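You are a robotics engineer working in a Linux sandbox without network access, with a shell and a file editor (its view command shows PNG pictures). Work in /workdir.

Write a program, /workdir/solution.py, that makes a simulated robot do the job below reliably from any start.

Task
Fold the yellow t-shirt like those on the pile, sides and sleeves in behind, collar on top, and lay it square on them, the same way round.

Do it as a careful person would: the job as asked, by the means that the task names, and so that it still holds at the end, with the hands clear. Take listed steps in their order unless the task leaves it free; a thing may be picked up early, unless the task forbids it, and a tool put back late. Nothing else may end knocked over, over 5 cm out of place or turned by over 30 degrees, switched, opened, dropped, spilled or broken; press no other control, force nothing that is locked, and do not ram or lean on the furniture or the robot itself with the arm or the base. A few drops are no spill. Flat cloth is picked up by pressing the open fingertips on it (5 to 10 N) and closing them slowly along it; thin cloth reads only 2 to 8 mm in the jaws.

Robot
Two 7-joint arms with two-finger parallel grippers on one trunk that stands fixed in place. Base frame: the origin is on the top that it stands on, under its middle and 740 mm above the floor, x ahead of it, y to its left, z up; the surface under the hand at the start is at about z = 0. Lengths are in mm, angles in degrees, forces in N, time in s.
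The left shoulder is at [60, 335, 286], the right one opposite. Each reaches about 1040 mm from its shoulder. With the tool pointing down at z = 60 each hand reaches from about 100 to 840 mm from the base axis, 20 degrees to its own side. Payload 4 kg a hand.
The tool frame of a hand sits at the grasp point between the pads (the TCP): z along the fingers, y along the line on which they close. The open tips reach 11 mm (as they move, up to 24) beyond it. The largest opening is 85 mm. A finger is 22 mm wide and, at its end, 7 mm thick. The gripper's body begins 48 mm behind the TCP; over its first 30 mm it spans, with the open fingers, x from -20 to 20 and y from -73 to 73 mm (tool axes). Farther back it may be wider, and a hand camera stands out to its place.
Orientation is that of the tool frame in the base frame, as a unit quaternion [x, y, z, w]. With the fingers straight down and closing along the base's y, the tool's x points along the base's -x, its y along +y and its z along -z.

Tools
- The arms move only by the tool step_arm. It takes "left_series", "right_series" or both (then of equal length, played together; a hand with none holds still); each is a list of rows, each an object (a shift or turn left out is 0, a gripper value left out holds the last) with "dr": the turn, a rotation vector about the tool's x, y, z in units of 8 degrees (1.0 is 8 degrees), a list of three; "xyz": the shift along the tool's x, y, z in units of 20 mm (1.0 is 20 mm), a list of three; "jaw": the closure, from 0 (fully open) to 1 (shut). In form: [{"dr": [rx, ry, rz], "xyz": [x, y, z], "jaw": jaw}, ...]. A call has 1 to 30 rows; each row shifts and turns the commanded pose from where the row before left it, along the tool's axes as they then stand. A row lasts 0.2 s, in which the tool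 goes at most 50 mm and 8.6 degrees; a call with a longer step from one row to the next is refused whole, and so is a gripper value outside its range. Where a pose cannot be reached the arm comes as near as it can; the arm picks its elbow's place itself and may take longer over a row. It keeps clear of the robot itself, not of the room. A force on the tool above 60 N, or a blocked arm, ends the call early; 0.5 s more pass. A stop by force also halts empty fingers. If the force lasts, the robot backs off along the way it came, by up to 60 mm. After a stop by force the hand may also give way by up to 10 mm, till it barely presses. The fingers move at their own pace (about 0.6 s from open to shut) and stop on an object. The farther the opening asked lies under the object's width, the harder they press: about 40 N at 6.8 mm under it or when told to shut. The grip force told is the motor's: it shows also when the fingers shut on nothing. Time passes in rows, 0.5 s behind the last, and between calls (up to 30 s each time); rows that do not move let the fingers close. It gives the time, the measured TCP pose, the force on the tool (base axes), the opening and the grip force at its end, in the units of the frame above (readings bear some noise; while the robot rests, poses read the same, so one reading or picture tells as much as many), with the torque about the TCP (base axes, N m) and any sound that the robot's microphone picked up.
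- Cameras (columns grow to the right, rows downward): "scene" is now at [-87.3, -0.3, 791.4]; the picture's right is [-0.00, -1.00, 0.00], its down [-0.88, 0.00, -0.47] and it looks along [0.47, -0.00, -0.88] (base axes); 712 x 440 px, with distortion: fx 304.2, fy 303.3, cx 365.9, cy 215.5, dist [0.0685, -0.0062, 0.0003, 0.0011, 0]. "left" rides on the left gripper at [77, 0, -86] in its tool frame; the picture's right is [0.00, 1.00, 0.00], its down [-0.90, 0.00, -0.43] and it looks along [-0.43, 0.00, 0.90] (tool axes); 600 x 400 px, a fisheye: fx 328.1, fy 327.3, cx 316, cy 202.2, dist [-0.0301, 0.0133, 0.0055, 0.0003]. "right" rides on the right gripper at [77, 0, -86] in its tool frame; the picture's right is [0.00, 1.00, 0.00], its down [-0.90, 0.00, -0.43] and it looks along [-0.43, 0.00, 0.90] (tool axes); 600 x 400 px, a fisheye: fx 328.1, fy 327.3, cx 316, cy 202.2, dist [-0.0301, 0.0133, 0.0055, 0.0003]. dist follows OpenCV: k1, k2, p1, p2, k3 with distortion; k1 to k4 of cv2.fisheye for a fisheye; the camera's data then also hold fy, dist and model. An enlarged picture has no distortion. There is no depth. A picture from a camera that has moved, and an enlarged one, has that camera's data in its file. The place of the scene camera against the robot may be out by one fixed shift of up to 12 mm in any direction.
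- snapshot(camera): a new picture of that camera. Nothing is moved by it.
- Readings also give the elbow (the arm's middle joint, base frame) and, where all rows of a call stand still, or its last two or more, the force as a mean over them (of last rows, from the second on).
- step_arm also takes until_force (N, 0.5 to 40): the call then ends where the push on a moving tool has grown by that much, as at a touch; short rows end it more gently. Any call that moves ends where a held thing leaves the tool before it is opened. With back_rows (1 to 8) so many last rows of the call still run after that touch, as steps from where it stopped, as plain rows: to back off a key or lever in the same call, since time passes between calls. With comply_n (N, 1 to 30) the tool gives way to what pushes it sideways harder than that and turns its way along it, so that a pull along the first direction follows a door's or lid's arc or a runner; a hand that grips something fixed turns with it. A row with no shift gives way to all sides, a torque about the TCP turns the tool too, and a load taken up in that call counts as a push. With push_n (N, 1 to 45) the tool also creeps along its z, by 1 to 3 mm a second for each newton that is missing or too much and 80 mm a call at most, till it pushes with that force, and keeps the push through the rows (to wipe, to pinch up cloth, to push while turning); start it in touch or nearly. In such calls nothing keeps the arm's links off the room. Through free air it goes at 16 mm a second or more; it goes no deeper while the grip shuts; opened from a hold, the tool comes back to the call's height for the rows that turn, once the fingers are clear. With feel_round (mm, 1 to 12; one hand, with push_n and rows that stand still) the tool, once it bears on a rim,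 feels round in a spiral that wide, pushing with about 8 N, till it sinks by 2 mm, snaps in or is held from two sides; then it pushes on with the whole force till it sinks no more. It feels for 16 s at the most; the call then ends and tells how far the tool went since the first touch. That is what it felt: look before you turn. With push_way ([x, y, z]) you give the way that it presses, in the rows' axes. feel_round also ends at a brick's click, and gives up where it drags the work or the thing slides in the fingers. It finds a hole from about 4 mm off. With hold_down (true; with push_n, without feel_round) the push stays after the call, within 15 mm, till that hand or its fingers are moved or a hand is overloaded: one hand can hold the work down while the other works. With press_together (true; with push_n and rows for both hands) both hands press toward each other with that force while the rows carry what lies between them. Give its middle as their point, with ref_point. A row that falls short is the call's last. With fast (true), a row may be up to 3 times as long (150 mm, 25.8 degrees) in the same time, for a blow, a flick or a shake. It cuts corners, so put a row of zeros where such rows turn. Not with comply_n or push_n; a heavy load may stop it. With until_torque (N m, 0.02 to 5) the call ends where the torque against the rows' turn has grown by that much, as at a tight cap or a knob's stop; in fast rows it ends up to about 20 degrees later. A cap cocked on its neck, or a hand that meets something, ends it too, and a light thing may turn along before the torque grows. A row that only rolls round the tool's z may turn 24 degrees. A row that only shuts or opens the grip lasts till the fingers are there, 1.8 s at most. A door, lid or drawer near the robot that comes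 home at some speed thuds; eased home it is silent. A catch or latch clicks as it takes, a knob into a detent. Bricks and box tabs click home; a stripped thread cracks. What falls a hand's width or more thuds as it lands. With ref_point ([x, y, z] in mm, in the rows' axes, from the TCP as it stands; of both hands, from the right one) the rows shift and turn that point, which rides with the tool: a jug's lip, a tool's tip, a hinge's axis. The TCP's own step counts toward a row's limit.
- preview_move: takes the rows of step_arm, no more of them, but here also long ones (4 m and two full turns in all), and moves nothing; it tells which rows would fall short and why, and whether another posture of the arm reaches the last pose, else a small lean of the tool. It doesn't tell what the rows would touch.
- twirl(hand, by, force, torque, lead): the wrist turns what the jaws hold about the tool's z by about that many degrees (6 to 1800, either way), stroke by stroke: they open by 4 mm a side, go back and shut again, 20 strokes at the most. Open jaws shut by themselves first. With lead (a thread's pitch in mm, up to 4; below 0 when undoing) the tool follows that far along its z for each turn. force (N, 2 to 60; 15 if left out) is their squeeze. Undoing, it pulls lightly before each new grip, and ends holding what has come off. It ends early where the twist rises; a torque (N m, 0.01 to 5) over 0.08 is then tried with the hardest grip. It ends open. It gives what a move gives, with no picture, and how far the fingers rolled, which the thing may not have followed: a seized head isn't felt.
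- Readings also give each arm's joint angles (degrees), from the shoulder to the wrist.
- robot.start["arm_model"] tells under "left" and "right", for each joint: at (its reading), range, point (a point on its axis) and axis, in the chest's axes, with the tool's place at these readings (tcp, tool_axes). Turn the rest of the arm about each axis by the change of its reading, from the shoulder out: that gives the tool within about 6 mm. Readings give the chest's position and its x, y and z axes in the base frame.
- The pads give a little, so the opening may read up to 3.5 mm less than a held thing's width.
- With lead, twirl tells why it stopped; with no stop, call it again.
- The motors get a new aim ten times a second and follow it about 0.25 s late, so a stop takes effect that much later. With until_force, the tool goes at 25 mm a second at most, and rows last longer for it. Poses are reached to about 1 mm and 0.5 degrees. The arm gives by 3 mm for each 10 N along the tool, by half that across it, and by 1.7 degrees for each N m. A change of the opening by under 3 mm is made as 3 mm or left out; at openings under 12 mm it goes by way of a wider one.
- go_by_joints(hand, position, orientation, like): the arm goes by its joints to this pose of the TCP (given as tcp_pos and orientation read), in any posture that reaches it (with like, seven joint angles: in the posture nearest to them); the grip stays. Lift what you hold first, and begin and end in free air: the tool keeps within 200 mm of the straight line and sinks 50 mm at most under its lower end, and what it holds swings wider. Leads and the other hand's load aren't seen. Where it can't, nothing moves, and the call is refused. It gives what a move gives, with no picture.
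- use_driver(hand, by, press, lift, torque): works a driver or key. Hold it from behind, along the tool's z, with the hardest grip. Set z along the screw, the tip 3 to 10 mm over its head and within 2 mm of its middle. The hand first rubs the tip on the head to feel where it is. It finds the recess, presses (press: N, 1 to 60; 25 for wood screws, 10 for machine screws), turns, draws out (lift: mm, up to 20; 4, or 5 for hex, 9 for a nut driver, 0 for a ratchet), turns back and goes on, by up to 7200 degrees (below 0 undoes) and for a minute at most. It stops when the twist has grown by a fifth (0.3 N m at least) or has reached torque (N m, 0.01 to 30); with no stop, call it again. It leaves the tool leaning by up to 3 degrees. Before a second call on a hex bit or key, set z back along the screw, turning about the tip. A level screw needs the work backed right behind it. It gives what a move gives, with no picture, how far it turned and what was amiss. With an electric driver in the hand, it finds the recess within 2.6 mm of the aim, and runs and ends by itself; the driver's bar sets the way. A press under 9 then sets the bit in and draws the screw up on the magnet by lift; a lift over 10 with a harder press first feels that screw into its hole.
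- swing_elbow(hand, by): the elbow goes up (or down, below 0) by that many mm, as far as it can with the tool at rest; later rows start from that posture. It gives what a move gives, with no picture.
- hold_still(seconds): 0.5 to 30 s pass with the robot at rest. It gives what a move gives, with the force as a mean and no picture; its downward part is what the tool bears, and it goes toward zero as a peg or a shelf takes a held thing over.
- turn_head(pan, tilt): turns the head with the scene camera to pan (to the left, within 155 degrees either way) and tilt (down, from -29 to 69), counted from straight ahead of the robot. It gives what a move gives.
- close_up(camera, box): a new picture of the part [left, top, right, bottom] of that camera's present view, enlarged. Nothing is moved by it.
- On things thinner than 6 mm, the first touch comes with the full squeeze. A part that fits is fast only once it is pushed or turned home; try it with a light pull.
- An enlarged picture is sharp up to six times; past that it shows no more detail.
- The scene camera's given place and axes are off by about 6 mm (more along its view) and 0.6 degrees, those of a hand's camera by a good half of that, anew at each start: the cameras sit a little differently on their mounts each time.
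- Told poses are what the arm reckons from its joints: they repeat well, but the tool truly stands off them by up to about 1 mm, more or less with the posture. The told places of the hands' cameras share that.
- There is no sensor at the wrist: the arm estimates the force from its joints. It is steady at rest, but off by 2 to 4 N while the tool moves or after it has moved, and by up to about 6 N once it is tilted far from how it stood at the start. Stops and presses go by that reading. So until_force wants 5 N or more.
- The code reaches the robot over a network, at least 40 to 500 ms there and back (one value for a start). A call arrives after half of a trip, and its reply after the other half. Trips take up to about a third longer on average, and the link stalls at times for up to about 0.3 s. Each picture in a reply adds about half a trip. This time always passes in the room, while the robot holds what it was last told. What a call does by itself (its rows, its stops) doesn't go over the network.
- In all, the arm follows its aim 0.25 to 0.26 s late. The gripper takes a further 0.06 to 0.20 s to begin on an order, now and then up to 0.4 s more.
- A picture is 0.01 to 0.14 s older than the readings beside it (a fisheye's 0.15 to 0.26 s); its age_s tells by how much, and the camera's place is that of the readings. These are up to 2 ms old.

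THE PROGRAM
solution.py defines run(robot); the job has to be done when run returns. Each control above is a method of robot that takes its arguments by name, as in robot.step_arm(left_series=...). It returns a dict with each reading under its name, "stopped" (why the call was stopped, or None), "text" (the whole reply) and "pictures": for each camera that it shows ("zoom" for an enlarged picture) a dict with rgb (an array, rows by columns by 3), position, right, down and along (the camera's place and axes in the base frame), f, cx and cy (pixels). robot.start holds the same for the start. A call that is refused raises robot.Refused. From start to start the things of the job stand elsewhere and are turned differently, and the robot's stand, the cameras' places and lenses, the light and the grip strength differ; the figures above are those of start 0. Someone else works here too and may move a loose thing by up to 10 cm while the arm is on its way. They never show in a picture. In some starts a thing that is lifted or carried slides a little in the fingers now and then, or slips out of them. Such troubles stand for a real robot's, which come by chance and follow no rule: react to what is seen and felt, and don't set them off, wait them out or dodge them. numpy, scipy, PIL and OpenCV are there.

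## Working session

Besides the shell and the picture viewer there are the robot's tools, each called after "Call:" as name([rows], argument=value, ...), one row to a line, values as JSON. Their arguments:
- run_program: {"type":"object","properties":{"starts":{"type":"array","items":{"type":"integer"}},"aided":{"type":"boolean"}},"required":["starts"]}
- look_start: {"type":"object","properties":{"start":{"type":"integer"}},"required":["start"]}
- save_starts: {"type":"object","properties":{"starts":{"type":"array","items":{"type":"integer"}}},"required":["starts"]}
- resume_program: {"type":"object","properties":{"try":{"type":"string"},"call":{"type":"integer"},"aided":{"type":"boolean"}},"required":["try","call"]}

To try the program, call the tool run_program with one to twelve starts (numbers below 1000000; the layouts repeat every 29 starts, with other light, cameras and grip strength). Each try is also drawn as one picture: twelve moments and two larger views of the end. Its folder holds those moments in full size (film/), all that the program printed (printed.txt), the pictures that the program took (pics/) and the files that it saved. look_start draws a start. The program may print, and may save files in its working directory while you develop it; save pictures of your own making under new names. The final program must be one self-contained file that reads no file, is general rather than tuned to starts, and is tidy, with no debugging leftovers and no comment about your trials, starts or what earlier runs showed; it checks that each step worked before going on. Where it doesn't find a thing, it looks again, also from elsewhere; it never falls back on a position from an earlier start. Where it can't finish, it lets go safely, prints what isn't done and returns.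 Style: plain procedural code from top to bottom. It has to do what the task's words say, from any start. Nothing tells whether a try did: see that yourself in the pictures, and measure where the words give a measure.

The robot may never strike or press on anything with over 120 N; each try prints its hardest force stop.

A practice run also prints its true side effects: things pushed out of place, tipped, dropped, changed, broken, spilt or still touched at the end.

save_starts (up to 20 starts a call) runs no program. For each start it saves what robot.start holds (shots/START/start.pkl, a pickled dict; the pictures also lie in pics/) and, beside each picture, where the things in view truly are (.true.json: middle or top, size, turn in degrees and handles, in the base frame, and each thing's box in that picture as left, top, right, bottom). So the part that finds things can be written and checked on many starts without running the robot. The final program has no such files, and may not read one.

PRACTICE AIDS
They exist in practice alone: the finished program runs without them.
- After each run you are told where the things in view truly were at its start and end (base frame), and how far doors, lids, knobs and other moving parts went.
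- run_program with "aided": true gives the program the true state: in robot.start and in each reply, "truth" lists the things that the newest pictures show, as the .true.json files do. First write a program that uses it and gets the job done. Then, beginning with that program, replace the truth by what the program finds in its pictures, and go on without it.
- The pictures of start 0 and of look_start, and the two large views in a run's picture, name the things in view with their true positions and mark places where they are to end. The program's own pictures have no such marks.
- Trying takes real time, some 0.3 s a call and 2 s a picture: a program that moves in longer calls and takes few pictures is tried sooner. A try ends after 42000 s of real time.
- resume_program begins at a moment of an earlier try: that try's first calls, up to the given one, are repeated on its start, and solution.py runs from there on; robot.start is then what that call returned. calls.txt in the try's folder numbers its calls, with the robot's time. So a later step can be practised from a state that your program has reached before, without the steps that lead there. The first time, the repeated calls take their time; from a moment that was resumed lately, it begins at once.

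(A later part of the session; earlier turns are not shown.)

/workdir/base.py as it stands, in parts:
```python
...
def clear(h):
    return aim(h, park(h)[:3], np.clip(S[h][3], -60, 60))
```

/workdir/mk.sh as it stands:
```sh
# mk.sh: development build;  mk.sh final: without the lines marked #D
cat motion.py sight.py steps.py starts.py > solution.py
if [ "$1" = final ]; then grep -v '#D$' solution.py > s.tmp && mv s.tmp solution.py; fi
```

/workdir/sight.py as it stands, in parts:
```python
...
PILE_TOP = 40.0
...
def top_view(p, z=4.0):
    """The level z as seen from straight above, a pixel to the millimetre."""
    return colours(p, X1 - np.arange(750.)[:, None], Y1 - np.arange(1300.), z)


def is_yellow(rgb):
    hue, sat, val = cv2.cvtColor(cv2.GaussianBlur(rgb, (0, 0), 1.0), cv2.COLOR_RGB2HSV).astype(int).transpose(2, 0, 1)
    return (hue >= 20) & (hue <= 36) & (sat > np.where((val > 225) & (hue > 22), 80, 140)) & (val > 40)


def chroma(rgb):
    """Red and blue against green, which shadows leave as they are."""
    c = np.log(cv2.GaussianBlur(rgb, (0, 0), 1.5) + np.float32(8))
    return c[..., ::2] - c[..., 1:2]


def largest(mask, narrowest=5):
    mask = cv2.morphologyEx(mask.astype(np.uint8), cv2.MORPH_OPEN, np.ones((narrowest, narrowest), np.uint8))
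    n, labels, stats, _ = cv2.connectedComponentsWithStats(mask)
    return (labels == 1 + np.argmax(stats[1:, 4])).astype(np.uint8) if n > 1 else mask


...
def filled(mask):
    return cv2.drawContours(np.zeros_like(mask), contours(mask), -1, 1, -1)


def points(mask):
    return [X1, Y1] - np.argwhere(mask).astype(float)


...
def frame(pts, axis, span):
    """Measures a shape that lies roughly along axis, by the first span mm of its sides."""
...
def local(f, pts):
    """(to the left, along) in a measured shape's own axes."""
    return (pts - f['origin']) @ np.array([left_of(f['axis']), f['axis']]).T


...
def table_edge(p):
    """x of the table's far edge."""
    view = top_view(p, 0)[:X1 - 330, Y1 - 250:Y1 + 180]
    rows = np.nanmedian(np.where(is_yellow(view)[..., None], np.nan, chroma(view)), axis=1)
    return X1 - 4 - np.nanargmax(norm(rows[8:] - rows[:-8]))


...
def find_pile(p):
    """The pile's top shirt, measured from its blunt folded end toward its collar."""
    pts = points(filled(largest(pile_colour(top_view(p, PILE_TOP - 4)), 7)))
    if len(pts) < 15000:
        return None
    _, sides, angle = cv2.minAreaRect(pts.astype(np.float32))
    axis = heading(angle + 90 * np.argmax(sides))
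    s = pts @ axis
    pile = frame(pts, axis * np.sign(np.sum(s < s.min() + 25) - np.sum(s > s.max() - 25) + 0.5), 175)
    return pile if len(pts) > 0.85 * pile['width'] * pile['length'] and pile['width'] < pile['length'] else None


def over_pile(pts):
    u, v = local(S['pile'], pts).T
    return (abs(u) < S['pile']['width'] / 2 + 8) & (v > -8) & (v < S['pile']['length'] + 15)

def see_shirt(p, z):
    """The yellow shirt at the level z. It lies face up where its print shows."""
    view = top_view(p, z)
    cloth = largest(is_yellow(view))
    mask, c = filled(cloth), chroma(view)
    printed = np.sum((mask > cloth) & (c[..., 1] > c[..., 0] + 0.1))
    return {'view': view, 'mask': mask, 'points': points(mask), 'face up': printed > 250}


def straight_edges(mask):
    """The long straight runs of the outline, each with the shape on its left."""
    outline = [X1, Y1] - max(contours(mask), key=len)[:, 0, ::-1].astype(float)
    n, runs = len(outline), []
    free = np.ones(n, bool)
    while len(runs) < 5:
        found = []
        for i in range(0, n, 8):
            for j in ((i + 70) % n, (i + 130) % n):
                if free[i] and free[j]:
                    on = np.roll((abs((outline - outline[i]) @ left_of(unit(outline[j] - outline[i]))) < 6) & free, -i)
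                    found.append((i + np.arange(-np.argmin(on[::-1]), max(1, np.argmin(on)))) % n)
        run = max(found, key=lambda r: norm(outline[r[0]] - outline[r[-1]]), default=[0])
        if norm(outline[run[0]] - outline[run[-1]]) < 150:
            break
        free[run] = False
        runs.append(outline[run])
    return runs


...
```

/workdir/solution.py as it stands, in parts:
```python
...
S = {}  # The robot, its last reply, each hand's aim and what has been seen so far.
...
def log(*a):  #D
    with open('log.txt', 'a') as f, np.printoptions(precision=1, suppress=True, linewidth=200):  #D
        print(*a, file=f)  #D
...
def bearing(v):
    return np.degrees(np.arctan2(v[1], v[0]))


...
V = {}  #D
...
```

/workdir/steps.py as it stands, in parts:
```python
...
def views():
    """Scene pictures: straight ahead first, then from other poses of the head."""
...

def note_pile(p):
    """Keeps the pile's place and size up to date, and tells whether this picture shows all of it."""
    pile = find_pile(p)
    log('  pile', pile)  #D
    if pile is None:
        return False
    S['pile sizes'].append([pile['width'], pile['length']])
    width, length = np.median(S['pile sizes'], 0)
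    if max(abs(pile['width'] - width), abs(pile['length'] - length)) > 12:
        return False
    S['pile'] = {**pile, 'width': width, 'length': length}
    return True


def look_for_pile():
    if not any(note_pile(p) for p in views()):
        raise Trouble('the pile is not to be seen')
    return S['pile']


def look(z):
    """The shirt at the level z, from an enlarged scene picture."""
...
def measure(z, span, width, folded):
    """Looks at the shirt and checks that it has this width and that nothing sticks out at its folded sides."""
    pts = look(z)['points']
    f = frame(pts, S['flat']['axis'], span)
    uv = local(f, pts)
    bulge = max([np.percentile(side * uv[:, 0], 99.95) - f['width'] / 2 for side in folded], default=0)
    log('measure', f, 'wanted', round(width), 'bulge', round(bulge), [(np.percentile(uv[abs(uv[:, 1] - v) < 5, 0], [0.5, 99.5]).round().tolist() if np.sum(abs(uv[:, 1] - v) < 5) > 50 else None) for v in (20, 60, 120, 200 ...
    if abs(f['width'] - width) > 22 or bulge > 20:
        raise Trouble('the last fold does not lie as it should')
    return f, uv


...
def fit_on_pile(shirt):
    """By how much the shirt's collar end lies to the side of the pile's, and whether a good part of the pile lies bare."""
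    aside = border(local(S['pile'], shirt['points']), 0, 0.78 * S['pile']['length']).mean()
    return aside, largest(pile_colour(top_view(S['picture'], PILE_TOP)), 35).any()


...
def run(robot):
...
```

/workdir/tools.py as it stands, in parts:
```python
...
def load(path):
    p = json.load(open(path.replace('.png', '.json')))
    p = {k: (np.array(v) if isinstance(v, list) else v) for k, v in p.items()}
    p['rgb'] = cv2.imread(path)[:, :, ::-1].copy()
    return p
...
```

```bash
cd /workdir && python - <<'E'
def sub(f,a,b):
    s=open(f).read(); assert s.count(a)==1,(f,a,s.count(a)); open(f,'w').write(s.replace(a,b))
sub('steps.py',"        note_pile(p)\n        middle","        middle")
sub('steps.py','''    look_for_pile()
    expected = None
    while True:
        shirt = look(4)
''','''    if 'pile' not in S:
        look_for_pile()
    expected = None
    while True:
        note_pile(next(views()))
        shirt = look(4)
''')
sub('steps.py',"abs(pile['length'] - length)) > 12:","abs(pile['length'] - length)) > 8:")
sub('sight.py','''    s = pts @ axis
    pile = frame(pts, axis * np.sign(np.sum(s < s.min() + 25) - np.sum(s > s.max() - 25) + 0.5), 175)
    return pile if len(pts) > 0.85 * pile['width'] * pile['length'] and pile['width'] < pile['length'] else None
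''','''    s = pts @ axis
    ends = np.sum(s < s.min() + 25), np.sum(s > s.max() - 25)
    pile = frame(pts, axis if ends[0] > ends[1] else -axis, 175)
    S['dbg'] = max(ends) / min(ends), max(ends) / 25 / pile['width'], len(pts) / pile['width'] / pile['length']  #D
    whole = len(pts) > 0.85 * pile['width'] * pile['length'] and max(ends) > 1.2 * min(ends)
    return pile if whole else None
''')
E
sh mk.sh; cat > t8.py <<'E'
import re,ast,sys,pickle,json,os
from tools import load,glob,tile
from solution import *
import solution as m
m.log=lambda *a:None
for d in sorted(glob.glob('runs/011_start*')):
    fs=sorted(glob.glob(d+'/pics/*_scene.png')); S.clear(); S['pile sizes']=[]; p0=load(fs[1]); S['edge']=table_edge(p0); out=[]
    for f in (fs[1],fs[-3]):
        ok=note_pile(load(f)); out.append((ok,np.round(S['dbg'],2).tolist()))
    L=open(d+'/log.txt').read()
    if 'final' not in L: print(d,out); continue
    zs=sorted(glob.glob(d+'/pics/*_zoom.png'))
    S['flat']={'axis':np.array([1.,0])}
    ms=[]
    for z,lev,span,sides in ((zs[-5],6,200,[1]),(zs[-4],8,360,[1,-1]),(zs[-2],14,160,[1,-1])):
        pts=see_shirt(load(z),lev)['points']; f=frame(pts,S['flat']['axis'],span); uv=local(f,pts)
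        ms.append((round(f['width']),round(f['length']),[round(np.percentile(s*uv[:,0],99.95)-f['width']/2) for s in sides]))
    S['picture']=load(zs[-1]); pile=S['pile']; shirt=see_shirt(S['picture'],PILE_TOP+18)
    aside,bare=fit_on_pile(shirt); u,v=local(pile,shirt['points']).T
    fe=local(pile,see_shirt(S['picture'],PILE_TOP+35)['points'])[:,1].min()
    print(d[5:],out,ms,round(aside),bare,np.round([-u.min()-pile['width']/2,u.max()-pile['width']/2,-fe,v.max()-pile['length']]),shirt['face up'])
for n in range(29):
    fs=glob.glob(f'shots/{n}/pics/*scene.png')
    if not fs: continue
    S.clear(); S['pile sizes']=[]; p=load(fs[0]); S['edge']=table_edge(p); S['dbg']=0; pile=find_pile(p)
    print(n,S['edge'],pile and (pile['origin'].round().tolist(),round(bearing(-pile['axis'])),round(pile['width']),round(pile['length'])),np.round(S['dbg'],2),end=' | ')
E
python t8.py
```

```text
011_start0 [(False, [1.17, 0.87, 0.98]), (True, [1.2, 0.86, 0.97])] [(238, 437, [3]), (174, 435, [4, 5]), (176, 228, [5, 6])] 10 False [ 4. 11.  3. 26.] False
011_start1 [(True, [1.24, 0.85, 0.97]), (True, [1.32, 0.86, 0.97])] [(237, 432, [3]), (176, 434, [3, 2]), (177, 220, [5, 5])] 1 False [ 4.  4. -3. 31.] True
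runs/011_start12 [(True, [1.26, 0.82, 0.97]), (False, [1.67, 1.14, 1.0])]
011_start15 [(True, [1.26, 0.83, 0.97]), (True, [1.28, 0.84, 0.97])] [(233, 431, [6]), (177, 427, [7, 4]), (186, 210, [2, 1])] 9 False [-3.  9. 13. 31.] True
011_start18 [(True, [1.56, 0.86, 0.96]), (True, [1.77, 0.87, 0.94])] [(239, 405, [4]), (177, 409, [5, 2]), (185, 200, [1, 2])] 5 False [ 4. 10.  4. 32.] True
011_start2 [(True, [1.56, 0.86, 0.95]), (True, [1.75, 0.85, 0.92])] [(241, 411, [3]), (183, 408, [2, 3]), (187, 205, [3, 3])] 7 False [ 5. 18. 17. 15.] True
011_start22 [(True, [1.35, 0.85, 0.98]), (True, [1.36, 0.86, 0.98])] [(237, 436, [4]), (180, 431, [1, 4]), (182, 213, [4, 5])] 2 False [12. 11.  8. 35.] True
runs/011_start3 [(True, [1.26, 0.84, 0.98]), (False, [1.16, 0.65, 1.06])]
011_start4 [(True, [2.0, 0.83, 0.95]), (False, [1.88, 0.88, 0.92])] [(238, 404, [2]), (181, 405, [2, 2]), (184, 198, [1, 1])] 11 False [ 3. 16.  7. 16.] True
011_start5 [(True, [1.3, 0.83, 0.97]), (True, [1.31, 0.84, 0.97])] [(238, 440, [3]), (181, 440, [2, 1]), (184, 235, [3, 2])] 15 False [-3. 16.  2. 37.] True
011_start7 [(True, [1.33, 0.86, 0.98]), (True, [1.26, 0.86, 0.98])] [(238, 434, [2]), (175, 433, [2, 2]), (180, 227, [6, 2])] 9 False [-5. 17.  5. 37.] True
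011_start9 [(True, [1.29, 0.88, 0.97]), (True, [1.32, 0.84, 0.98])] [(243, 425, [3]), (181, 423, [4, 2]), (186, 215, [1, 3])] -5 False [11.  7.  2. 32.] True
0 562 ([451.0, -376.0], 2, 180, 215) [1.24 0.85 0.97] | 1 558 ([450.0, -322.0], 2, 179, 213) [1.24 0.85 0.97] | 2 515 ([414.0, -427.0], 1, 182, 220) [2.22 0.87 0.91] | 3 573 ([463.0, -275.0], 2, 177, 215) [1.27 0.85 0.98] | 4 507 None [2.7  0.82 0.84] | 5 556 ([447.0, -387.0], 1, 182, 218) [1.39 0.86 0.97] | 6 560 ([444.0, -369.0], 0, 178, 215) [1.25 0.86 0.97] | 7 569 ([456.0, -268.0], 2, 179, 217) [1.27 0.87 0.98] | 8 565 ([457.0, -377.0], 1, 181, 217) [1.34 0.84 0.97] | 9 510 ([402.0, -334.0], 1, 182, 217) [1.37 0.85 0.97] | 10 553 ([449.0, -378.0], 2, 181, 216) [1.29 0.84 0.97] | 11 562 ([454.0, -286.0], 2, 178, 215) [1.26 0.84 0.98] | 12 511 ([406.0, -315.0], 2, 181, 215) [1.32 0.83 0.97] | 13 568 ([458.0, -378.0], 1, 179, 215) [1.32 0.87 0.97] | 14 569 None 0 | 15 561 ([450.0, -373.0], 2, 182, 215) [1.24 0.82 0.97] | 16 561 ([454.0, -369.0], 1, 179, 216) [1.38 0.85 0.97] | 17 549 None [1.16 0.83 0.96] | 18 509 ([401.0, -429.0], 1, 176, 217) [1.85 0.84 0.94] | 19 505 ([397.0, -323.0], 2, 180, 214) [1.3  0.85 0.96] | 20 563 None [1.18 0.84 0.96] | 21 497 ([392.0, -277.0], 2, 176, 212) [1.26 0.85 0.98] | 22 569 ([465.0, -284.0], 1, 178, 217) [1.23 0.88 0.98] | 23 566 ([456.0, -333.0], 1, 181, 218) [1.26 0.87 0.97] | 24 552 None [1.19 0.86 0.97] | 25 511 ([407.0, -332.0], 2, 184, 218) [1.28 0.86 0.97] | 26 514 None 0 | 27 507 ([402.0, -328.0], 2, 179, 213) [1.27 0.87 0.96] | 28 496 ([389.0, -338.0], 2, 180, 213) [1.32 0.86 0.97] | 
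```

```bash
cd /workdir && python - <<'E'
def sub(f,a,b):
    s=open(f).read(); assert s.count(a)==1,(f,a,s.count(a)); open(f,'w').write(s.replace(a,b))
sub('sight.py',"ends = np.sum(s < s.min() + 25), np.sum(s > s.max() - 25)","ends = np.sum(s < s.min() + 14), np.sum(s > s.max() - 14)")
sub('sight.py',"max(ends) / 25 /","max(ends) / 14 /")
sub('sight.py',"(c[..., 1] > c[..., 0] + 0.1))","((c[..., 1] > c[..., 0] + 0.1) | (c[..., 0] > 0.65)))")
sub('steps.py',"bulge > 20","bulge > 17")
E
sh mk.sh; python t8.py | sed 's/\[(2.*\])\]//' | cut -c1-2500; cat > t9.py <<'E'
from tools import load,glob,tile
from solution import *
for d in sorted(glob.glob('runs/01[01]_start*')):
    out=[]
    for f in sorted(glob.glob(d+'/pics/*_zoom.png')):
        view=top_view(load(f),4); cloth=largest(is_yellow(view)); mask,c=filled(cloth),chroma(view); h=mask>cloth
        out.append(f"{np.sum(h&(c[...,1]>c[...,0]+.1))}/{np.sum(h&(c[...,0]>.65))}" if h.sum()>30 else '.')
    print(d[5:],' '.join(out))
E
python t9.py
```

```text
011_start0 [(True, [1.43, 0.8, 0.98]), (True, [1.51, 0.79, 0.97])]  10 False [ 5. 11.  3. 27.] False
011_start1 [(True, [1.61, 0.78, 0.97]), (True, [1.81, 0.79, 0.97])]  1 False [ 4.  4. -3. 31.] True
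runs/011_start12 [(True, [1.62, 0.72, 0.97]), (False, [1.33, 0.85, 1.0])]
011_start15 [(True, [1.64, 0.74, 0.97]), (True, [1.7, 0.76, 0.97])]  9 False [-3.  9. 13. 31.] True
011_start18 [(True, [2.9, 0.78, 0.96]), (True, [2.8, 0.79, 0.94])]  5 False [ 4. 10.  4. 32.] True
011_start2 [(True, [2.83, 0.78, 0.95]), (True, [2.45, 0.76, 0.92])]  7 False [ 5. 18. 17. 15.] True
011_start22 [(True, [1.93, 0.76, 0.98]), (True, [1.96, 0.77, 0.98])]  2 False [12. 11.  8. 35.] True
runs/011_start3 [(True, [1.64, 0.75, 0.98]), (False, [1.8, 0.54, 1.06])]
011_start4 [(True, [3.18, 0.73, 0.95]), (False, [2.63, 0.75, 0.92])]  11 False [ 3. 16.  7. 16.] True
011_start5 [(True, [1.75, 0.74, 0.97]), (True, [1.77, 0.76, 0.97])]  15 False [-3. 16.  2. 37.] True
011_start7 [(True, [1.87, 0.77, 0.98]), (True, [1.64, 0.78, 0.98])]  9 False [-5. 17.  5. 37.] True
011_start9 [(True, [1.72, 0.81, 0.97]), (True, [1.82, 0.75, 0.98])]  -5 False [11.  7.  2. 32.] True
0 562 ([451.0, -376.0], 2, 180, 215) [1.6  0.77 0.97] | 1 558 ([450.0, -322.0], 2, 179, 213) [1.62 0.77 0.97] | 2 515 ([414.0, -427.0], 1, 182, 220) [3.44 0.81 0.91] | 3 573 ([463.0, -275.0], 2, 177, 215) [1.67 0.77 0.98] | 4 507 None [3.41 0.74 0.84] | 5 556 ([447.0, -387.0], 1, 182, 218) [2.04 0.78 0.97] | 6 560 ([444.0, -369.0], 0, 178, 215) [1.65 0.78 0.97] | 7 569 ([456.0, -268.0], 2, 179, 217) [1.68 0.8  0.98] | 8 565 ([457.0, -377.0], 1, 181, 217) [1.89 0.75 0.97] | 9 510 ([402.0, -334.0], 1, 182, 217) [1.93 0.76 0.97] | 10 553 ([449.0, -378.0], 2, 181, 216) [1.73 0.75 0.97] | 11 562 ([454.0, -286.0], 2, 178, 215) [1.68 0.75 0.98] | 12 511 ([406.0, -315.0], 2, 181, 215) [1.85 0.74 0.97] | 13 568 ([458.0, -378.0], 1, 179, 215) [1.86 0.79 0.97] | 14 569 None 0 | 15 561 ([450.0, -373.0], 2, 182, 215) [1.62 0.72 0.97] | 16 561 ([454.0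, -369.0], 1, 179, 216) [1.98 0.77 0.97] | 17 549 ([436.0, -379.0], 2, 182, 213) [1.4  0.74 0.96] | 18 509 ([401.0, -429.0], 1, 176, 217) [3.05 0.75 0.94] | 19 505 ([397.0, -323.0], 2, 180, 214) [1.76 0.78 0.96] | 20 563 ([454.0, -396.0], 0, 183, 218) [1.49 0.76 0.96] | 21 497 ([392.0, -277.0], 2, 176, 212) [1.65 0.76 0.98] | 22 569 ([465.0, -284.0], 1, 178, 217) [1.59 0.81 0.98] | 23 566 ([456.0, -333.0], 1, 181, 218) [1.67 0.8  0.97] | 24 552 ([442.0, -368.0], 2, 176, 211) [1.47 0.79 0.97] | 25 511 ([407.0, -332.0], 2, 184, 218) [1.69 0.79 0.97] | 26 514 None 0 | 27 507 ([402.0, -328.0], 2, 179, 213) [1.71 0.8  0.96] | 28 496 ([389.0, -338.0], 2, 180, 213) [1.84 0.78 0.97] | 
010_start0 0/0 0/0 . 0/0 0/0
010_start1 0/0 0/0
010_start12 0/0 0/0
010_start15 0/0 0/0
010_start18 . . . . .
010_start2 0/0 0/0 0/0
010_start22 . 0/0 . . 0/0 0/0 0/0 4576/360
010_start3 . 0/0 . . 0/0 . 0/0 0/0 3969/0
010_start4 0/0 . .
010_start5 0/0 0/0 . . 0/0 0/0 0/0 0/0
010_start7 0/0 0/0 . . 0/0 0/0 0/0 5173/1762
010_start9 0/0 0/0
011_start0 0/0 . . . . 0/0 0/0 0/0 0/0 .
011_start1 0/0 0/0 . . . 0/0 0/0 0/0 0/0 4808/0
011_start12 0/0 0/0 0/0 0/0 0/0 0/0
011_start15 0/0 0/0 0/0 . . 0/0 0/0 0/0 0/0 4962/453
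011_start18 . . . . . . 0/0 0/0 0/0 4420/1519
011_start2 0/0 . 0/0 . . . . 0/0 0/0 5198/654
011_start22 . 0/0 . . . 0/0 0/0 0/0 0/0 5776/1338
011_start3 . . . . . 0/0
011_start4 0/0 0/0 0/0 0/0 . . 0/0 0/0 0/0 0/0 5153/998
011_start5 0/0 0/0 . . . 0/0 0/0 0/0 . 5074/1288
011_start7 0/0 0/0 . . . 0/0 0/0 0/0 0/0 5526/288
011_start9 0/0 0/0 . . . 0/0 . 0/0 0/0 0/0 0/0 0/0 0/0 0/0 0/0 0/0 0/0 4217/175 0/0 0/0 0/0 0/0 0/0 0/0 4894/0
```

```bash
cd /workdir && cat > t9.py <<'E'
from tools import load,glob,tile
from solution import *
for d in sorted(glob.glob('runs/01[01]_start*')+glob.glob('runs/009_start*')):
    out=[]
    for f in sorted(glob.glob(d+'/pics/*_zoom.png')):
        view=top_view(load(f),4); cloth=largest(is_yellow(view)); c=chroma(view)
        hull=cv2.fillConvexPoly(np.zeros_like(cloth),cv2.convexHull(cv2.findNonZero(cloth)),1)>0
        old=np.sum((filled(cloth)>cloth)&(c[...,1]>c[...,0]+.1))
        n=[np.sum(hull&(c[...,1]>c[...,0]+t)) for t in (.2,.35)]
        out.append(f"{old}:{n[0]}/{n[1]}" if n[0]>30 or old else '.')
    print(d[5:],' '.join(out))
E
python t9.py
```

```text
009_start0 . . .
009_start1 . . .
009_start12 . . .
009_start15 . . .
009_start18 . . .
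009_start2 . . .
009_start22 . . .
009_start3 . . .
009_start4 . . .
009_start5 . . .
009_start7 . . .
009_start9 . . .
010_start0 . . . . .
010_start1 . .
010_start12 . .
010_start15 . .
010_start18 . . . . .
010_start2 . . .
010_start22 . . . . . . . 4576:4024/1149
010_start3 . . . . . . . . 3969:2747/475
010_start4 . . .
010_start5 . . . . . . . .
010_start7 . . . . . . . 5173:4422/2021
010_start9 . .
011_start0 . . . . . . . . . 0:5958/3961
011_start1 . . . . . . . . . 4808:3257/1237
011_start12 . . . . . .
011_start15 . . . . . . . . . 4962:4736/1892
011_start18 . . . . . . . . . 4420:2934/877
011_start2 . . . . . . . . . 5198:4675/2502
011_start22 . . . . . . . . . 5776:5232/2354
011_start3 . . . . . .
011_start4 . . . . . . . . . . 5153:4801/2725
011_start5 . . . . . . . . . 5074:4805/2800
011_start7 . . . . . . . . . 5526:4673/2208
011_start9 . . . . . . . . . . . . . . . . . 4217:3919/1585 . . . . . . 4894:3544/1359
```

```bash
cd /workdir && python - <<'E'
def sub(f,a,b):
    s=open(f).read(); assert s.count(a)==1,(f,a,s.count(a)); open(f,'w').write(s.replace(a,b))
s=open('sight.py').read(); i=s.index('def see_shirt'); j=s.index('def straight_edges')
open('sight.py','w').write(s[:i]+'''def see_shirt(p, z):
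    view = top_view(p, z)
    mask = filled(largest(is_yellow(view)))
    return {'view': view, 'mask': mask, 'points': points(mask)}


def face_up(shirt):
    """Whether the blue of the print on the shirt's front shows."""
    c = chroma(shirt['view'])
    hull = cv2.fillConvexPoly(np.zeros_like(shirt['mask']), cv2.convexHull(cv2.findNonZero(shirt['mask'])), 1)
    return np.sum(points(hull & (c[..., 1] > c[..., 0] + 0.2))[:, 0] < S['edge'] - 5) > 500


'''+s[j:])
for f in ('sight.py','steps.py'):
    s=open(f).read(); open(f,'w').write(s.replace("shirt['face up']","face_up(shirt)"))
sub('steps.py',"        pairs += [(kind, b, a, cost) if face_up(shirt) else (kind, a, b, cost) for kind, a, b, cost in known]\n","        pairs += [(kind, b, a, cost) for kind, a, b, cost in known] if face_up(shirt) else known\n")
sub('sight.py',"    S['dbg'] = max(ends) / min(ends), max(ends) / 14 / pile['width'], len(pts) / pile['width'] / pile['length']  #D\n","")
E
sh mk.sh; cat fake.py; cat > fake2.py <<'E'
"""Kinematic dry run of the whole pipeline with real pictures."""
import sys, glob, os, numpy as np, cv2, json, pickle
from fake import Fake
from tools import load
import solution as m
n=int(sys.argv[1]); d=f'runs/011_start{n}/pics/'
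if os.path.exists('log.txt'): os.remove('log.txt')
zs=sorted(glob.glob(d+'*zoom.png')); zs=zs+zs[-1:]*3; scene=load(sorted(glob.glob(d+'*scene.png'))[1])
class F2(Fake):
    def snapshot(s,camera): return {'pictures':{camera:scene}}
    def close_up(s,camera,box):
        k=s.k; s.k+=1
        return {'pictures':{'zoom':load(zs[k%len(zs)])}}
m.register=lambda *a:(np.zeros(2),.9)
m.raise_elbow=lambda h:None; m.has_moved=lambda p:False
m.sag=lambda:10
if len(sys.argv)>2:
    v=m.variant
    m.variant=lambda r:(v(r),m.V.update(spoil=sys.argv[2]))
r=F2(n); m.run(r)
for l in open('log.txt'):
    if not l.startswith(('  pile','  option')) and 'edges' not in l and 'register' not in l: print(l.split(' F [')[0].rstrip()[:220].replace('np.float64','').replace('array',''))
os.remove('log.txt')
E
python fake2.py 18 | tail -62
```

```text
"""Dry run of solution.py's motion with a perfect kinematic stand-in (no cloth), to catch coding errors."""
import pickle, sys, json, numpy as np, importlib, glob
from scipy.spatial.transform import Rotation as Rot
from tools import load
class Fake:
    class Refused(Exception): pass
    def __init__(s, n=0, zooms=None):
        s.start = pickle.load(open(f'shots/{n}/start.pkl','rb'))
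        s.start['truth'] = json.load(open(f'shots/{n}/pics/000_scene.true.json'))['things']
        s.r = dict(s.start); s.z = zooms or []; s.k = 0
    def turn_head(s, **k): return dict(s.r)
    def hold_still(s, **k): return dict(s.r)
    def swing_elbow(s, **k): return dict(s.r)
    def go_by_joints(s, hand, position, orientation, like=None):
        s.r[hand+'_tcp_pos']=position; s.r[hand+'_orientation']=orientation; return dict(s.r)
    def snapshot(s, camera): return {'pictures': s.start['pictures']}
    def close_up(s, camera, box):
        if not s.z: return {'pictures': {'zoom': s.start['pictures']['scene']}}
        p = load(s.z[min(s.k, len(s.z)-1)]); s.k += 1
        return {'pictures': {'zoom': p}}
    def step_arm(s, left_series=None, right_series=None, fast=False, **k):
        json.dumps([left_series, right_series])
        if left_series and right_series: assert len(left_series)==len(right_series)
        for h, rows in (('left', left_series), ('right', right_series)):
            if not rows: continue
            assert len(rows) <= 30
            p, r = np.array(s.r[h+'_tcp_pos'], float), Rot.from_quat(s.r[h+'_orientation'])
            for w in rows:
                d, a = np.array(w.get('xyz', [0,0,0]))*20, np.array(w.get('dr', [0,0,0]))*8
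                m = 3 if fast else 1
                assert np.linalg.norm(d) <= 50*m and np.linalg.norm(a) <= 8.6*m, (d, a)
                p = p + r.apply(d); r = r*Rot.from_rotvec(np.radians(a))
                if 'jaw' in w: s.r[h+'_finger_gap'] = max(4, 85*(1-w['jaw']))
            s.r[h+'_tcp_pos'], s.r[h+'_orientation'] = p.tolist(), r.as_quat().tolist()
        s.r['t'] = round(s.r['t'] + .7 + .2*len(left_series or right_series), 1)
        return dict(s.r)
if __name__ == '__main__':
    import solution
    solution.run(Fake(int(sys.argv[1]), sorted(glob.glob(sys.argv[2])) if len(sys.argv) > 2 else None))
     left [482, 205, 24, 2, 0, 0]
     right [171, 151, 24, 2, 0, 0]
[pinched] t=62.3 real=11 stop=
     left [483, 192, 35, 2, 0, 0]
     right [171, 138, 35, 2, 0, 0]
[over] t=65.0 real=11 stop=
     left [489, 35, 34, 2, -1, 35]
     right [174, 67, 38, 2, 0, 0]
[clear] t=67.3 real=11 stop=
     left [470, 270, 260, 0, 0, 0]
     right [470, -400, 260, 0, 0, 0]
measure {'origin': ([133.1, -18.1]), 'axis': ([1., 0.]), 'width': (238.64085296426433), 'length': (405.3206944622137)} wanted 239 bulge 4 [[-117.0, 116.0], [-119.0, 118.0], [-120.0, 119.0], 
edge {'left': ([-108.2,   52. ]), 'right': ([-179.6,  338.6])} {'left': ([ 189.4, -124.1,   25. ,    2.3,   -0. ,   -0. ]), 'right': ([ 478.6, -184. ,   25. ,    2.3,   -0. ,   -0. ])} 1
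[pressed] t=71.7 real=11 stop=
     left [189, -124, 24, 2, 0, 0]
     right [479, -184, 24, 2, 0, 0]
[pinched] t=73.8 real=11 stop=
     left [189, -111, 35, 2, 0, 0]
     right [478, -171, 35, 2, 0, 0]
[over] t=76.5 real=11 stop=
     left [186, -36, 38, 2, 0, 0]
     right [469, 48, 34, 2, 1, -35]
[clear] t=78.8 real=11 stop=
     left [470, 270, 260, 0, 0, 0]
     right [470, -400, 260, 0, 0, 0]
measure {'origin': ([131.2,   9.1]), 'axis': ([1. , 0.1]), 'width': (177.43239066721554), 'length': (408.84673346035174)} wanted 179 bulge 5 [[-87.0, 86.0], [-90.0, 88.0], [-86.0, 87.0], [-9
edge {'right': ((-66.44791279921415), (16.66155759989558)), 'left': ((66.33117026780236), (13.742042837925025))} {'left': ([139.5,  76.3,  25. ,  94.7,  -0. ,   0. ]), 'right'
[pressed] t=83.4 real=12 stop=
     left [138, 76, 24, 95, 4, 0]
     right [152, -56, 24, -85, 4, 0]
[pinched] t=85.5 real=12 stop=
     left [156, 78, 36, 95, 4, 0]
     right [170, -54, 36, -85, 4, 0]
[over] t=89.0 real=12 stop=
     left [519, 107, 42, 95, -35, -3]
     right [524, -26, 43, -85, -29, -1]
bend 231.1899609524847 {'left': (34.7096769542336), 'right': (33.866025805902666)}
[clear] t=92.4 real=12 stop=
     left [470, 270, 260, 0, 0, 0]
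     right [470, -400, 260, 0, 0, 0]
measure {'origin': ([340. ,  19.3]), 'axis': ([1. , 0.1]), 'width': (184.52162383077666), 'length': (199.7463619628616)} wanted 179 bulge 2 [[-93.0, 91.0], [-92.0, 93.0], [-92.0, 92.0], [42.
edge {'right': ((-66.34084405539018), (14.703020885398011)), 'left': ((65.12440070562266), (17.781697684104255))} {'left': ([348.1,  86.3,  25. , -81.6,   1.5,  -9.9]), 'right
[pressed] t=96.8 real=12 stop=
     left [344, 83, 28, -82, 11, -8]
     right [361, -42, 28, -82, 8, 11]
[pinched] t=98.9 real=12 stop=
     left [360, 86, 39, -82, 11, -8]
     right [377, -40, 39, -82, 8, 11]
[up] t=101.0 real=13 stop=
     left [438, 97, 304, -82, 6, -10]
     right [454, -29, 304, -82, 3, 12]
[across] t=104.9 real=13 stop=
     left [177, -367, 303, -88, -22, -22]
     right [179, -502, 304, -88, -22, 20]
[stacked] t=108.0 real=13 stop=
     left [390, -360, 84, -88, -16, -29]
     right [401, -497, 81, -88, -40, 19]
fit 4.121534252697913 False
[clear] t=110.3 real=13 stop=
     left [470, 270, 260, 0, 0, 0]
     right [470, -400, 260, 0, 0, 0]
final 4.121534252697913 False [ 0.9  9.8  6.2 30.7] True
```

```bash
cd /workdir && for v in hang up strip; do python fake2.py 1 $v 2>&1 | grep -E -A3 'TROUBLE|Error|Traceback|Not done|Done' | cut -c1-150 | head -14; echo ----; done; python fake2.py 9 2>&1 | grep -E 'chosen|TIGHT|STRAIN|POST|TROUBLE|Error|done' | cut -c1-170 | head -30
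```

```text
Done: the yellow shirt lies folded on the pile, collar up.
1 {'gap': 36, 'bend': 10, 'end': 20, 'mirror': True, 'spoil': None}
  head 0 52
chosen ends {'left': ([115.3,  82.3,  25. , -16.9,  -4.8,   1.5]), 'right': ([286.1, -78.4,  25. , 128.2,  -0. ,   0. ])} {'left': (-89.99999999999999
--
TROUBLE spoiled at hang
[end] t=50.9 real=10 stop=
     left [468, 159, 485, 0, 4, -2]
     right [468, -89, 480, 0, 4, 4]
----
Done: the yellow shirt lies folded on the pile, collar up.
1 {'gap': 36, 'bend': 10, 'end': 20, 'mirror': True, 'spoil': None}
  head 0 52
chosen ends {'left': ([115.3,  82.3,  25. , -16.9,  -4.8,   1.5]), 'right': ([286.1, -78.4,  25. , 128.2,  -0. ,   0. ])} {'left': (-89.99999999999999
--
TROUBLE spoiled at up
[end] t=104.3 real=13 stop=
     left [464, 106, 306, -89, 5, -11]
     right [470, -20, 301, -89, 5, 11]
----
Done: the yellow shirt lies folded on the pile, collar up.
1 {'gap': 36, 'bend': 10, 'end': 20, 'mirror': True, 'spoil': None}
  head 0 52
chosen ends {'left': ([115.3,  82.3,  25. , -16.9,  -4.8,   1.5]), 'right': ([286.1, -78.4,  25. , 128.2,  -0. ,   0. ])} {'left': (-89.99999999999999
--
TROUBLE spoiled at strip
[end] t=80.4 real=11 stop=
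     left [470, 270, 260, 0, 0, 0]
     right [470, -400, 260, 0, 0, 0]
----
Not done: spreading the shirt out, folding its left side in, folding its right side in, folding its hem up, laying it on the pile, confirming that it lies neatly there.
chosen ends {'left': ([152.6, 207.9,  25. , -61.5, -11.9,  22. ]), 'right': ([221. , -19.3,  25. , 101. ,  -1. ,   4.9])} {'left': (-89.99999999999999), 'right': (89.9999
chosen side {'left': ([ 426.4,  184.6,   25. , -115.2,   -0. ,   -0. ]), 'right': ([144.5, 155. ,  25. , -38.7,  -7.8,   6.3])} {'left': (-90.0), 'right': (89.99999999999
chosen hem {'left': ([454.7, 191.5,  25. , -87.7,   0. ,  -0. ]), 'right': ([169.4, 180.1,  25. , -87.7,   0. ,  -0. ])} {'left': (-2.842170943040401e-14), 'right': (-2.8
TROUBLE the last fold does not lie as it should
chosen ends {'left': ([ 424.5,  117.4,   25. , -113.9,   -0. ,   -0. ]), 'right': ([187.6,  50.6,  25. , -12.1,   0. ,  -0. ])} {'left': (-89.99999999999999), 'right': (9
chosen ends {'left': ([143.4, 195.3,  25. , -66.5,  -8. ,  18.3]), 'right': ([ 154.6, -167.4,   25. ,  102.1,    4.2,  -19.6])} {'left': (-90.00000000000001), 'right': (9
chosen ends {'left': ([ 235.3,    2. ,   25. , -169.3,   -4.9,   -0.9]), 'right': ([ 140.1, -171. ,   25. ,   93.1,    1.1,  -20. ])} {'left': (-90.0), 'right': (90.0)}
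chosen ends {'left': ([132.6, 210.4,  25. , -77. ,  -5.6,  24.4]), 'right': ([ 143.6, -173.1,   25. ,   95.1,    1.8,  -19.9])} {'left': (-90.00000000000001), 'right': (8
chosen ends {'left': ([116.4, 188.6,  25. , -74. ,  -6.9,  24. ]), 'right': ([243. , -10.8,  25. ,  -0.9,  -5. ,   0.1])} {'left': (-90.00000000000001), 'right': (-90.0)}
chosen ends {'left': ([138.5, 230. ,  25. , -69.7, -10.4,  28.1]), 'right': ([ 135.4, -153.7,   25. ,   96.6,    1.7,  -14.9])} {'left': (-90.0), 'right': (80.00000000000
chosen ends {'left': ([245. ,   2. ,  25. ,  -3.6,  -5. ,   0.3]), 'right': ([ 141.8, -172. ,   25. ,   94.2,    1.5,  -19.9])} {'left': (90.0), 'right': (90.000000000000
chosen ends {'left': ([121.8, 194.7,  25. , -72.5,  -7.5,  23.8]), 'right': ([ 143.5, -180.1,   25. ,   84.8,   -1.8,  -19.9])} {'left': (-89.99999999999999), 'right': (9
chosen ends {'left': ([252. ,   7.2,  25. ,  -0.7,  -5. ,   0.1]), 'right': ([ 145.7, -175.1,   25. ,   84.1,   -2.1,  -19.9])} {'left': (90.0), 'right': (90.0)}
chosen ends {'left': ([148.6, 232. ,  25. , -91.4,   0.7,  30. ]), 'right': ([ 137.3, -154. ,   25. ,   92.7,    0.7,  -15. ])} {'left': (-90.0), 'right': (90.0)}
chosen ends {'left': ([255. ,  22.4,  25. ,   2.2,  -0. ,  -0. ]), 'right': ([ 145.4, -179.1,   25. ,   95.8,    2. ,  -19.9])} {'left': (90.0), 'right': (90.0)}
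TROUBLE the shirt does not come to lie flat
```

Call:
run_program(starts=[35,37,39,40,42,43,45,46,48,49,50,52])

```text
start 35: the program ran to its end; ended at 348 s after 152 calls; force stops 0; side effects: none; picture: runs/012_start35/film.png
truly, at the start (base frame, mm): yellow t-shirt middle [315.0, 12.0, 26.0], its own corners (two of the hem, then the upper outer ends) [[297.0, 15.0, 1.0], [343.0, -34.0, 1.0], [372.0, -64.0, 5.0], [235.0, 69.0, 1.0]], the middle of its top edge [342.0, -100.0, 1.0], 24% lying open; folded red t-shirt middle [345.0, -381.0, 31.0], turned 91.0 degrees; folded teal t-shirt middle [335.0, -385.0, 10.0], turned 89.0 degrees
truly, at the end (base frame, mm): yellow t-shirt middle [359.0, -388.0, 54.0], its own corners (two of the hem, then the upper outer ends) [[256.0, -483.0, 48.0], [271.0, -291.0, 51.0], [310.0, -343.0, 53.0], [292.0, -425.0, 49.0]], the middle of its top edge [249.0, -376.0, 43.0], 29% lying open; folded red t-shirt middle [345.0, -381.0, 31.0], turned 91.0 degrees; folded teal t-shirt middle [335.0, -385.0, 10.0], turned 89.0 degrees
Done: the yellow shirt lies folded on the pile, collar up.

start 37: the program ran to its end; ended at 286 s after 112 calls; force stops 0; side effects: none; picture: runs/012_start37/film.png
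truly, at the start (base frame, mm): yellow t-shirt middle [264.0, -64.0, 26.0], its own corners (two of the hem, then the upper outer ends) [[246.0, -61.0, 1.0], [289.0, -112.0, 1.0], [316.0, -144.0, 5.0], [187.0, -3.0, 1.0]], the middle of its top edge [284.0, -178.0, 1.0], 24% lying open; folded red t-shirt middle [345.0, -381.0, 31.0], turned 91.0 degrees; folded teal t-shirt middle [335.0, -385.0, 10.0], turned 89.0 degrees
truly, at the end (base frame, mm): yellow t-shirt middle [361.0, -377.0, 57.0], its own corners (two of the hem, then the upper outer ends) [[284.0, -423.0, 46.0], [289.0, -340.0, 46.0], [323.0, -318.0, 65.0], [307.0, -409.0, 59.0]], the middle of its top edge [240.0, -376.0, 43.0], 28% lying open; folded red t-shirt middle [345.0, -381.0, 31.0], turned 91.0 degrees; folded teal t-shirt middle [335.0, -385.0, 10.0], turned 89.0 degrees
Done: the yellow shirt lies folded on the pile, collar up.

start 39: the program ran to its end; ended at 237 s after 111 calls; force stops 0; side effects: none; picture: runs/012_start39/film.png
truly, at the start (base frame, mm): yellow t-shirt middle [220.0, 51.0, 26.0], its own corners (two of the hem, then the upper outer ends) [[203.0, 59.0, 1.0], [232.0, -2.0, 1.0], [250.0, -39.0, 5.0], [161.0, 130.0, 1.0]], the middle of its top edge [210.0, -64.0, 1.0], 24% lying open; folded red t-shirt middle [345.0, -381.0, 31.0], turned 91.0 degrees; folded teal t-shirt middle [335.0, -385.0, 10.0], turned 89.0 degrees
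truly, at the end (base frame, mm): yellow t-shirt middle [353.0, -385.0, 57.0], its own corners (two of the hem, then the upper outer ends) [[290.0, -419.0, 56.0], [289.0, -352.0, 50.0], [288.0, -327.0, 52.0], [311.0, -400.0, 56.0]], the middle of its top edge [230.0, -383.0, 42.0], 29% lying open; folded red t-shirt middle [345.0, -381.0, 31.0], turned 91.0 degrees; folded teal t-shirt middle [335.0, -385.0, 10.0], turned 89.0 degrees
Done: the yellow shirt lies folded on the pile, collar up.

start 40: the program ran to its end; ended at 789 s after 330 calls; force stops 0; side effects: none; picture: runs/012_start40/film.png
truly, at the start (base frame, mm): yellow t-shirt middle [252.0, 76.0, 26.0], its own corners (two of the hem, then the upper outer ends) [[234.0, 81.0, 1.0], [271.0, 26.0, 1.0], [294.0, -9.0, 5.0], [183.0, 146.0, 1.0]], the middle of its top edge [258.0, -39.0, 1.0], 24% lying open; folded red t-shirt middle [345.0, -281.0, 31.0], turned 91.0 degrees
truly, at the end (base frame, mm): yellow t-shirt middle [356.0, -282.0, 57.0], its own corners (two of the hem, then the upper outer ends) [[286.0, -324.0, 43.0], [293.0, -262.0, 50.0], [291.0, -230.0, 47.0], [304.0, -328.0, 59.0]], the middle of its top edge [233.0, -294.0, 43.0], 29% lying open; folded red t-shirt middle [345.0, -281.0, 31.0], turned 91.0 degrees; folded teal t-shirt middle [335.0, -285.0, 10.0], turned 89.0 degrees
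Trouble in laying it on the pile: spoiled at up
Trouble in spreading the shirt out: the fingers did not catch the cloth
Done: the yellow shirt lies folded on the pile, collar up.

start 42: the program ran to its end; ended at 593 s after 247 calls; force stops 0; side effects: none; picture: runs/012_start42/film.png
truly, at the start (base frame, mm): yellow t-shirt middle [244.0, -35.0, 26.0], its own corners (two of the hem, then the upper outer ends) [[225.0, -31.0, 1.0], [266.0, -83.0, 1.0], [293.0, -116.0, 5.0], [169.0, 29.0, 1.0]], the middle of its top edge [259.0, -149.0, 1.0], 24% lying open; folded red t-shirt middle [345.0, -381.0, 31.0], turned 91.0 degrees; folded teal t-shirt middle [335.0, -385.0, 10.0], turned 89.0 degrees
truly, at the end (base frame, mm): yellow t-shirt middle [357.0, -383.0, 57.0], its own corners (two of the hem, then the upper outer ends) [[279.0, -455.0, 43.0], [288.0, -327.0, 60.0], [316.0, -345.0, 65.0], [304.0, -359.0, 61.0]], the middle of its top edge [241.0, -361.0, 43.0], 27% lying open; folded red t-shirt middle [345.0, -381.0, 31.0], turned 91.0 degrees; folded teal t-shirt middle [335.0, -385.0, 10.0], turned 89.0 degrees
Trouble in folding its hem up: spoiled at strip
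Done: the yellow shirt lies folded on the pile, collar up.

start 43: the program ran to its end; ended at 254 s after 129 calls; force stops 0; side effects: none; picture: runs/012_start43/film.png
truly, at the start (base frame, mm): yellow t-shirt middle [325.0, -34.0, 26.0], its own corners (two of the hem, then the upper outer ends) [[308.0, -27.0, 1.0], [340.0, -85.0, 1.0], [361.0, -122.0, 5.0], [261.0, 42.0, 1.0]], the middle of its top edge [322.0, -149.0, 1.0], 24% lying open; folded red t-shirt middle [345.0, -381.0, 31.0], turned 91.0 degrees; folded teal t-shirt middle [335.0, -385.0, 10.0], turned 89.0 degrees
truly, at the end (base frame, mm): yellow t-shirt middle [363.0, -388.0, 57.0], its own corners (two of the hem, then the upper outer ends) [[274.0, -473.0, 43.0], [298.0, -334.0, 44.0], [308.0, -309.0, 49.0], [307.0, -468.0, 61.0]], the middle of its top edge [246.0, -396.0, 43.0], 30% lying open; folded red t-shirt middle [345.0, -381.0, 31.0], turned 91.0 degrees; folded teal t-shirt middle [335.0, -385.0, 10.0], turned 89.0 degrees
Trouble in folding its left side in: the fingers did not catch the cloth
Done: the yellow shirt lies folded on the pile, collar up.

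start 45: the program ran to its end; ended at 233 s after 111 calls; force stops 0; side effects: none; picture: runs/012_start45/film.png
truly, at the start (base frame, mm): yellow t-shirt middle [251.0, -34.0, 26.0], its own corners (two of the hem, then the upper outer ends) [[232.0, -36.0, 1.0], [286.0, -74.0, 1.0], [321.0, -98.0, 5.0], [160.0, 6.0, 1.0]], the middle of its top edge [298.0, -139.0, 1.0], 24% lying open; folded red t-shirt middle [345.0, -381.0, 31.0], turned 91.0 degrees; folded teal t-shirt middle [335.0, -385.0, 10.0], turned 89.0 degrees
truly, at the end (base frame, mm): yellow t-shirt middle [356.0, -377.0, 56.0], its own corners (two of the hem, then the upper outer ends) [[275.0, -445.0, 46.0], [284.0, -330.0, 54.0], [295.0, -322.0, 60.0], [305.0, -400.0, 49.0]], the middle of its top edge [234.0, -370.0, 43.0], 29% lying open; folded red t-shirt middle [345.0, -381.0, 31.0], turned 91.0 degrees; folded teal t-shirt middle [335.0, -385.0, 10.0], turned 89.0 degrees
Done: the yellow shirt lies folded on the pile, collar up.

start 46: the program ran to its end; ended at 247 s after 111 calls; force stops 0; side effects: none; picture: runs/012_start46/film.png
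truly, at the start (base frame, mm): yellow t-shirt middle [250.0, -25.0, 26.0], its own corners (two of the hem, then the upper outer ends) [[231.0, -25.0, 1.0], [284.0, -66.0, 1.0], [318.0, -91.0, 5.0], [161.0, 18.0, 1.0]], the middle of its top edge [294.0, -131.0, 1.0], 24% lying open; folded red t-shirt middle [345.0, -381.0, 31.0], turned 91.0 degrees; folded teal t-shirt middle [335.0, -385.0, 10.0], turned 89.0 degrees
truly, at the end (base frame, mm): yellow t-shirt middle [380.0, -383.0, 56.0], its own corners (two of the hem, then the upper outer ends) [[300.0, -462.0, 49.0], [286.0, -339.0, 52.0], [344.0, -342.0, 58.0], [310.0, -433.0, 60.0]], the middle of its top edge [266.0, -379.0, 43.0], 26% lying open; folded red t-shirt middle [345.0, -381.0, 31.0], turned 91.0 degrees; folded teal t-shirt middle [335.0, -385.0, 10.0], turned 89.0 degrees
Done: the yellow shirt lies folded on the pile, collar up.

start 48: the program ran to its end; ended at 272 s after 112 calls; force stops 0; side effects: none; picture: runs/012_start48/film.png
truly, at the start (base frame, mm): yellow t-shirt middle [238.0, 107.0, 26.0], its own corners (two of the hem, then the upper outer ends) [[221.0, 116.0, 1.0], [247.0, 54.0, 1.0], [264.0, 16.0, 5.0], [182.0, 188.0, 1.0]], the middle of its top edge [223.0, -7.0, 1.0], 24% lying open; folded red t-shirt middle [295.0, -331.0, 31.0], turned 91.0 degrees; folded teal t-shirt middle [285.0, -335.0, 10.0], turned 89.0 degrees
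truly, at the end (base frame, mm): yellow t-shirt middle [309.0, -330.0, 58.0], its own corners (two of the hem, then the upper outer ends) [[237.0, -430.0, 47.0], [256.0, -276.0, 52.0], [241.0, -268.0, 43.0], [254.0, -383.0, 56.0]], the middle of its top edge [182.0, -331.0, 43.0], 30% lying open; folded red t-shirt middle [295.0, -331.0, 31.0], turned 91.0 degrees; folded teal t-shirt middle [285.0, -335.0, 10.0], turned 89.0 degrees
Done: the yellow shirt lies folded on the pile, collar up.

start 49: the program ran to its end; ended at 248 s after 111 calls; force stops 0; side effects: none; picture: runs/012_start49/film.png
truly, at the start (base frame, mm): yellow t-shirt middle [216.0, -42.0, 26.0], its own corners (two of the hem, then the upper outer ends) [[197.0, -38.0, 1.0], [239.0, -90.0, 1.0], [265.0, -123.0, 5.0], [140.0, 22.0, 1.0]], the middle of its top edge [232.0, -156.0, 1.0], 24% lying open; folded red t-shirt middle [345.0, -381.0, 31.0], turned 91.0 degrees; folded teal t-shirt middle [335.0, -385.0, 10.0], turned 89.0 degrees
truly, at the end (base frame, mm): yellow t-shirt middle [369.0, -388.0, 55.0], its own corners (two of the hem, then the upper outer ends) [[296.0, -426.0, 50.0], [298.0, -331.0, 48.0], [306.0, -330.0, 57.0], [317.0, -380.0, 53.0]], the middle of its top edge [247.0, -380.0, 43.0], 31% lying open; folded red t-shirt middle [345.0, -381.0, 31.0], turned 91.0 degrees; folded teal t-shirt middle [335.0, -385.0, 10.0], turned 89.0 degrees
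Done: the yellow shirt lies folded on the pile, collar up.

start 50: the program ran to its end; ended at 235 s after 112 calls; force stops 0; side effects: none; picture: runs/012_start50/film.png
truly, at the start (base frame, mm): yellow t-shirt middle [181.0, 75.0, 26.0], its own corners (two of the hem, then the upper outer ends) [[162.0, 74.0, 1.0], [216.0, 35.0, 1.0], [251.0, 11.0, 5.0], [91.0, 115.0, 1.0]], the middle of its top edge [228.0, -30.0, 1.0], 24% lying open; folded red t-shirt middle [295.0, -281.0, 31.0], turned 91.0 degrees; folded teal t-shirt middle [285.0, -285.0, 10.0], turned 89.0 degrees
truly, at the end (base frame, mm): yellow t-shirt middle [303.0, -284.0, 56.0], its own corners (two of the hem, then the upper outer ends) [[212.0, -355.0, 45.0], [251.0, -199.0, 64.0], [262.0, -200.0, 66.0], [259.0, -251.0, 63.0]], the middle of its top edge [196.0, -262.0, 43.0], 27% lying open; folded red t-shirt middle [295.0, -281.0, 31.0], turned 91.0 degrees; folded teal t-shirt middle [285.0, -285.0, 10.0], turned 89.0 degrees
Done: the yellow shirt lies folded on the pile, collar up.

start 52: the program ran to its end; ended at 593 s after 230 calls; force stops 0; side effects: none; picture: runs/012_start52/film.png
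truly, at the start (base frame, mm): yellow t-shirt middle [218.0, 89.0, 26.0], its own corners (two of the hem, then the upper outer ends) [[200.0, 94.0, 1.0], [240.0, 40.0, 1.0], [265.0, 7.0, 5.0], [145.0, 155.0, 1.0]], the middle of its top edge [231.0, -25.0, 1.0], 24% lying open; folded red t-shirt middle [345.0, -331.0, 31.0], turned 91.0 degrees; folded teal t-shirt middle [335.0, -335.0, 10.0], turned 89.0 degrees
truly, at the end (base frame, mm): yellow t-shirt middle [362.0, -334.0, 55.0], its own corners (two of the hem, then the upper outer ends) [[283.0, -386.0, 47.0], [267.0, -293.0, 43.0], [320.0, -318.0, 50.0], [299.0, -391.0, 53.0]], the middle of its top edge [243.0, -321.0, 43.0], 28% lying open; folded red t-shirt middle [345.0, -331.0, 31.0], turned 91.0 degrees; folded teal t-shirt middle [335.0, -335.0, 10.0], turned 89.0 degrees
Trouble in spreading the shirt out: spoiled at hang
Done: the yellow shirt lies folded on the pile, collar up.
```

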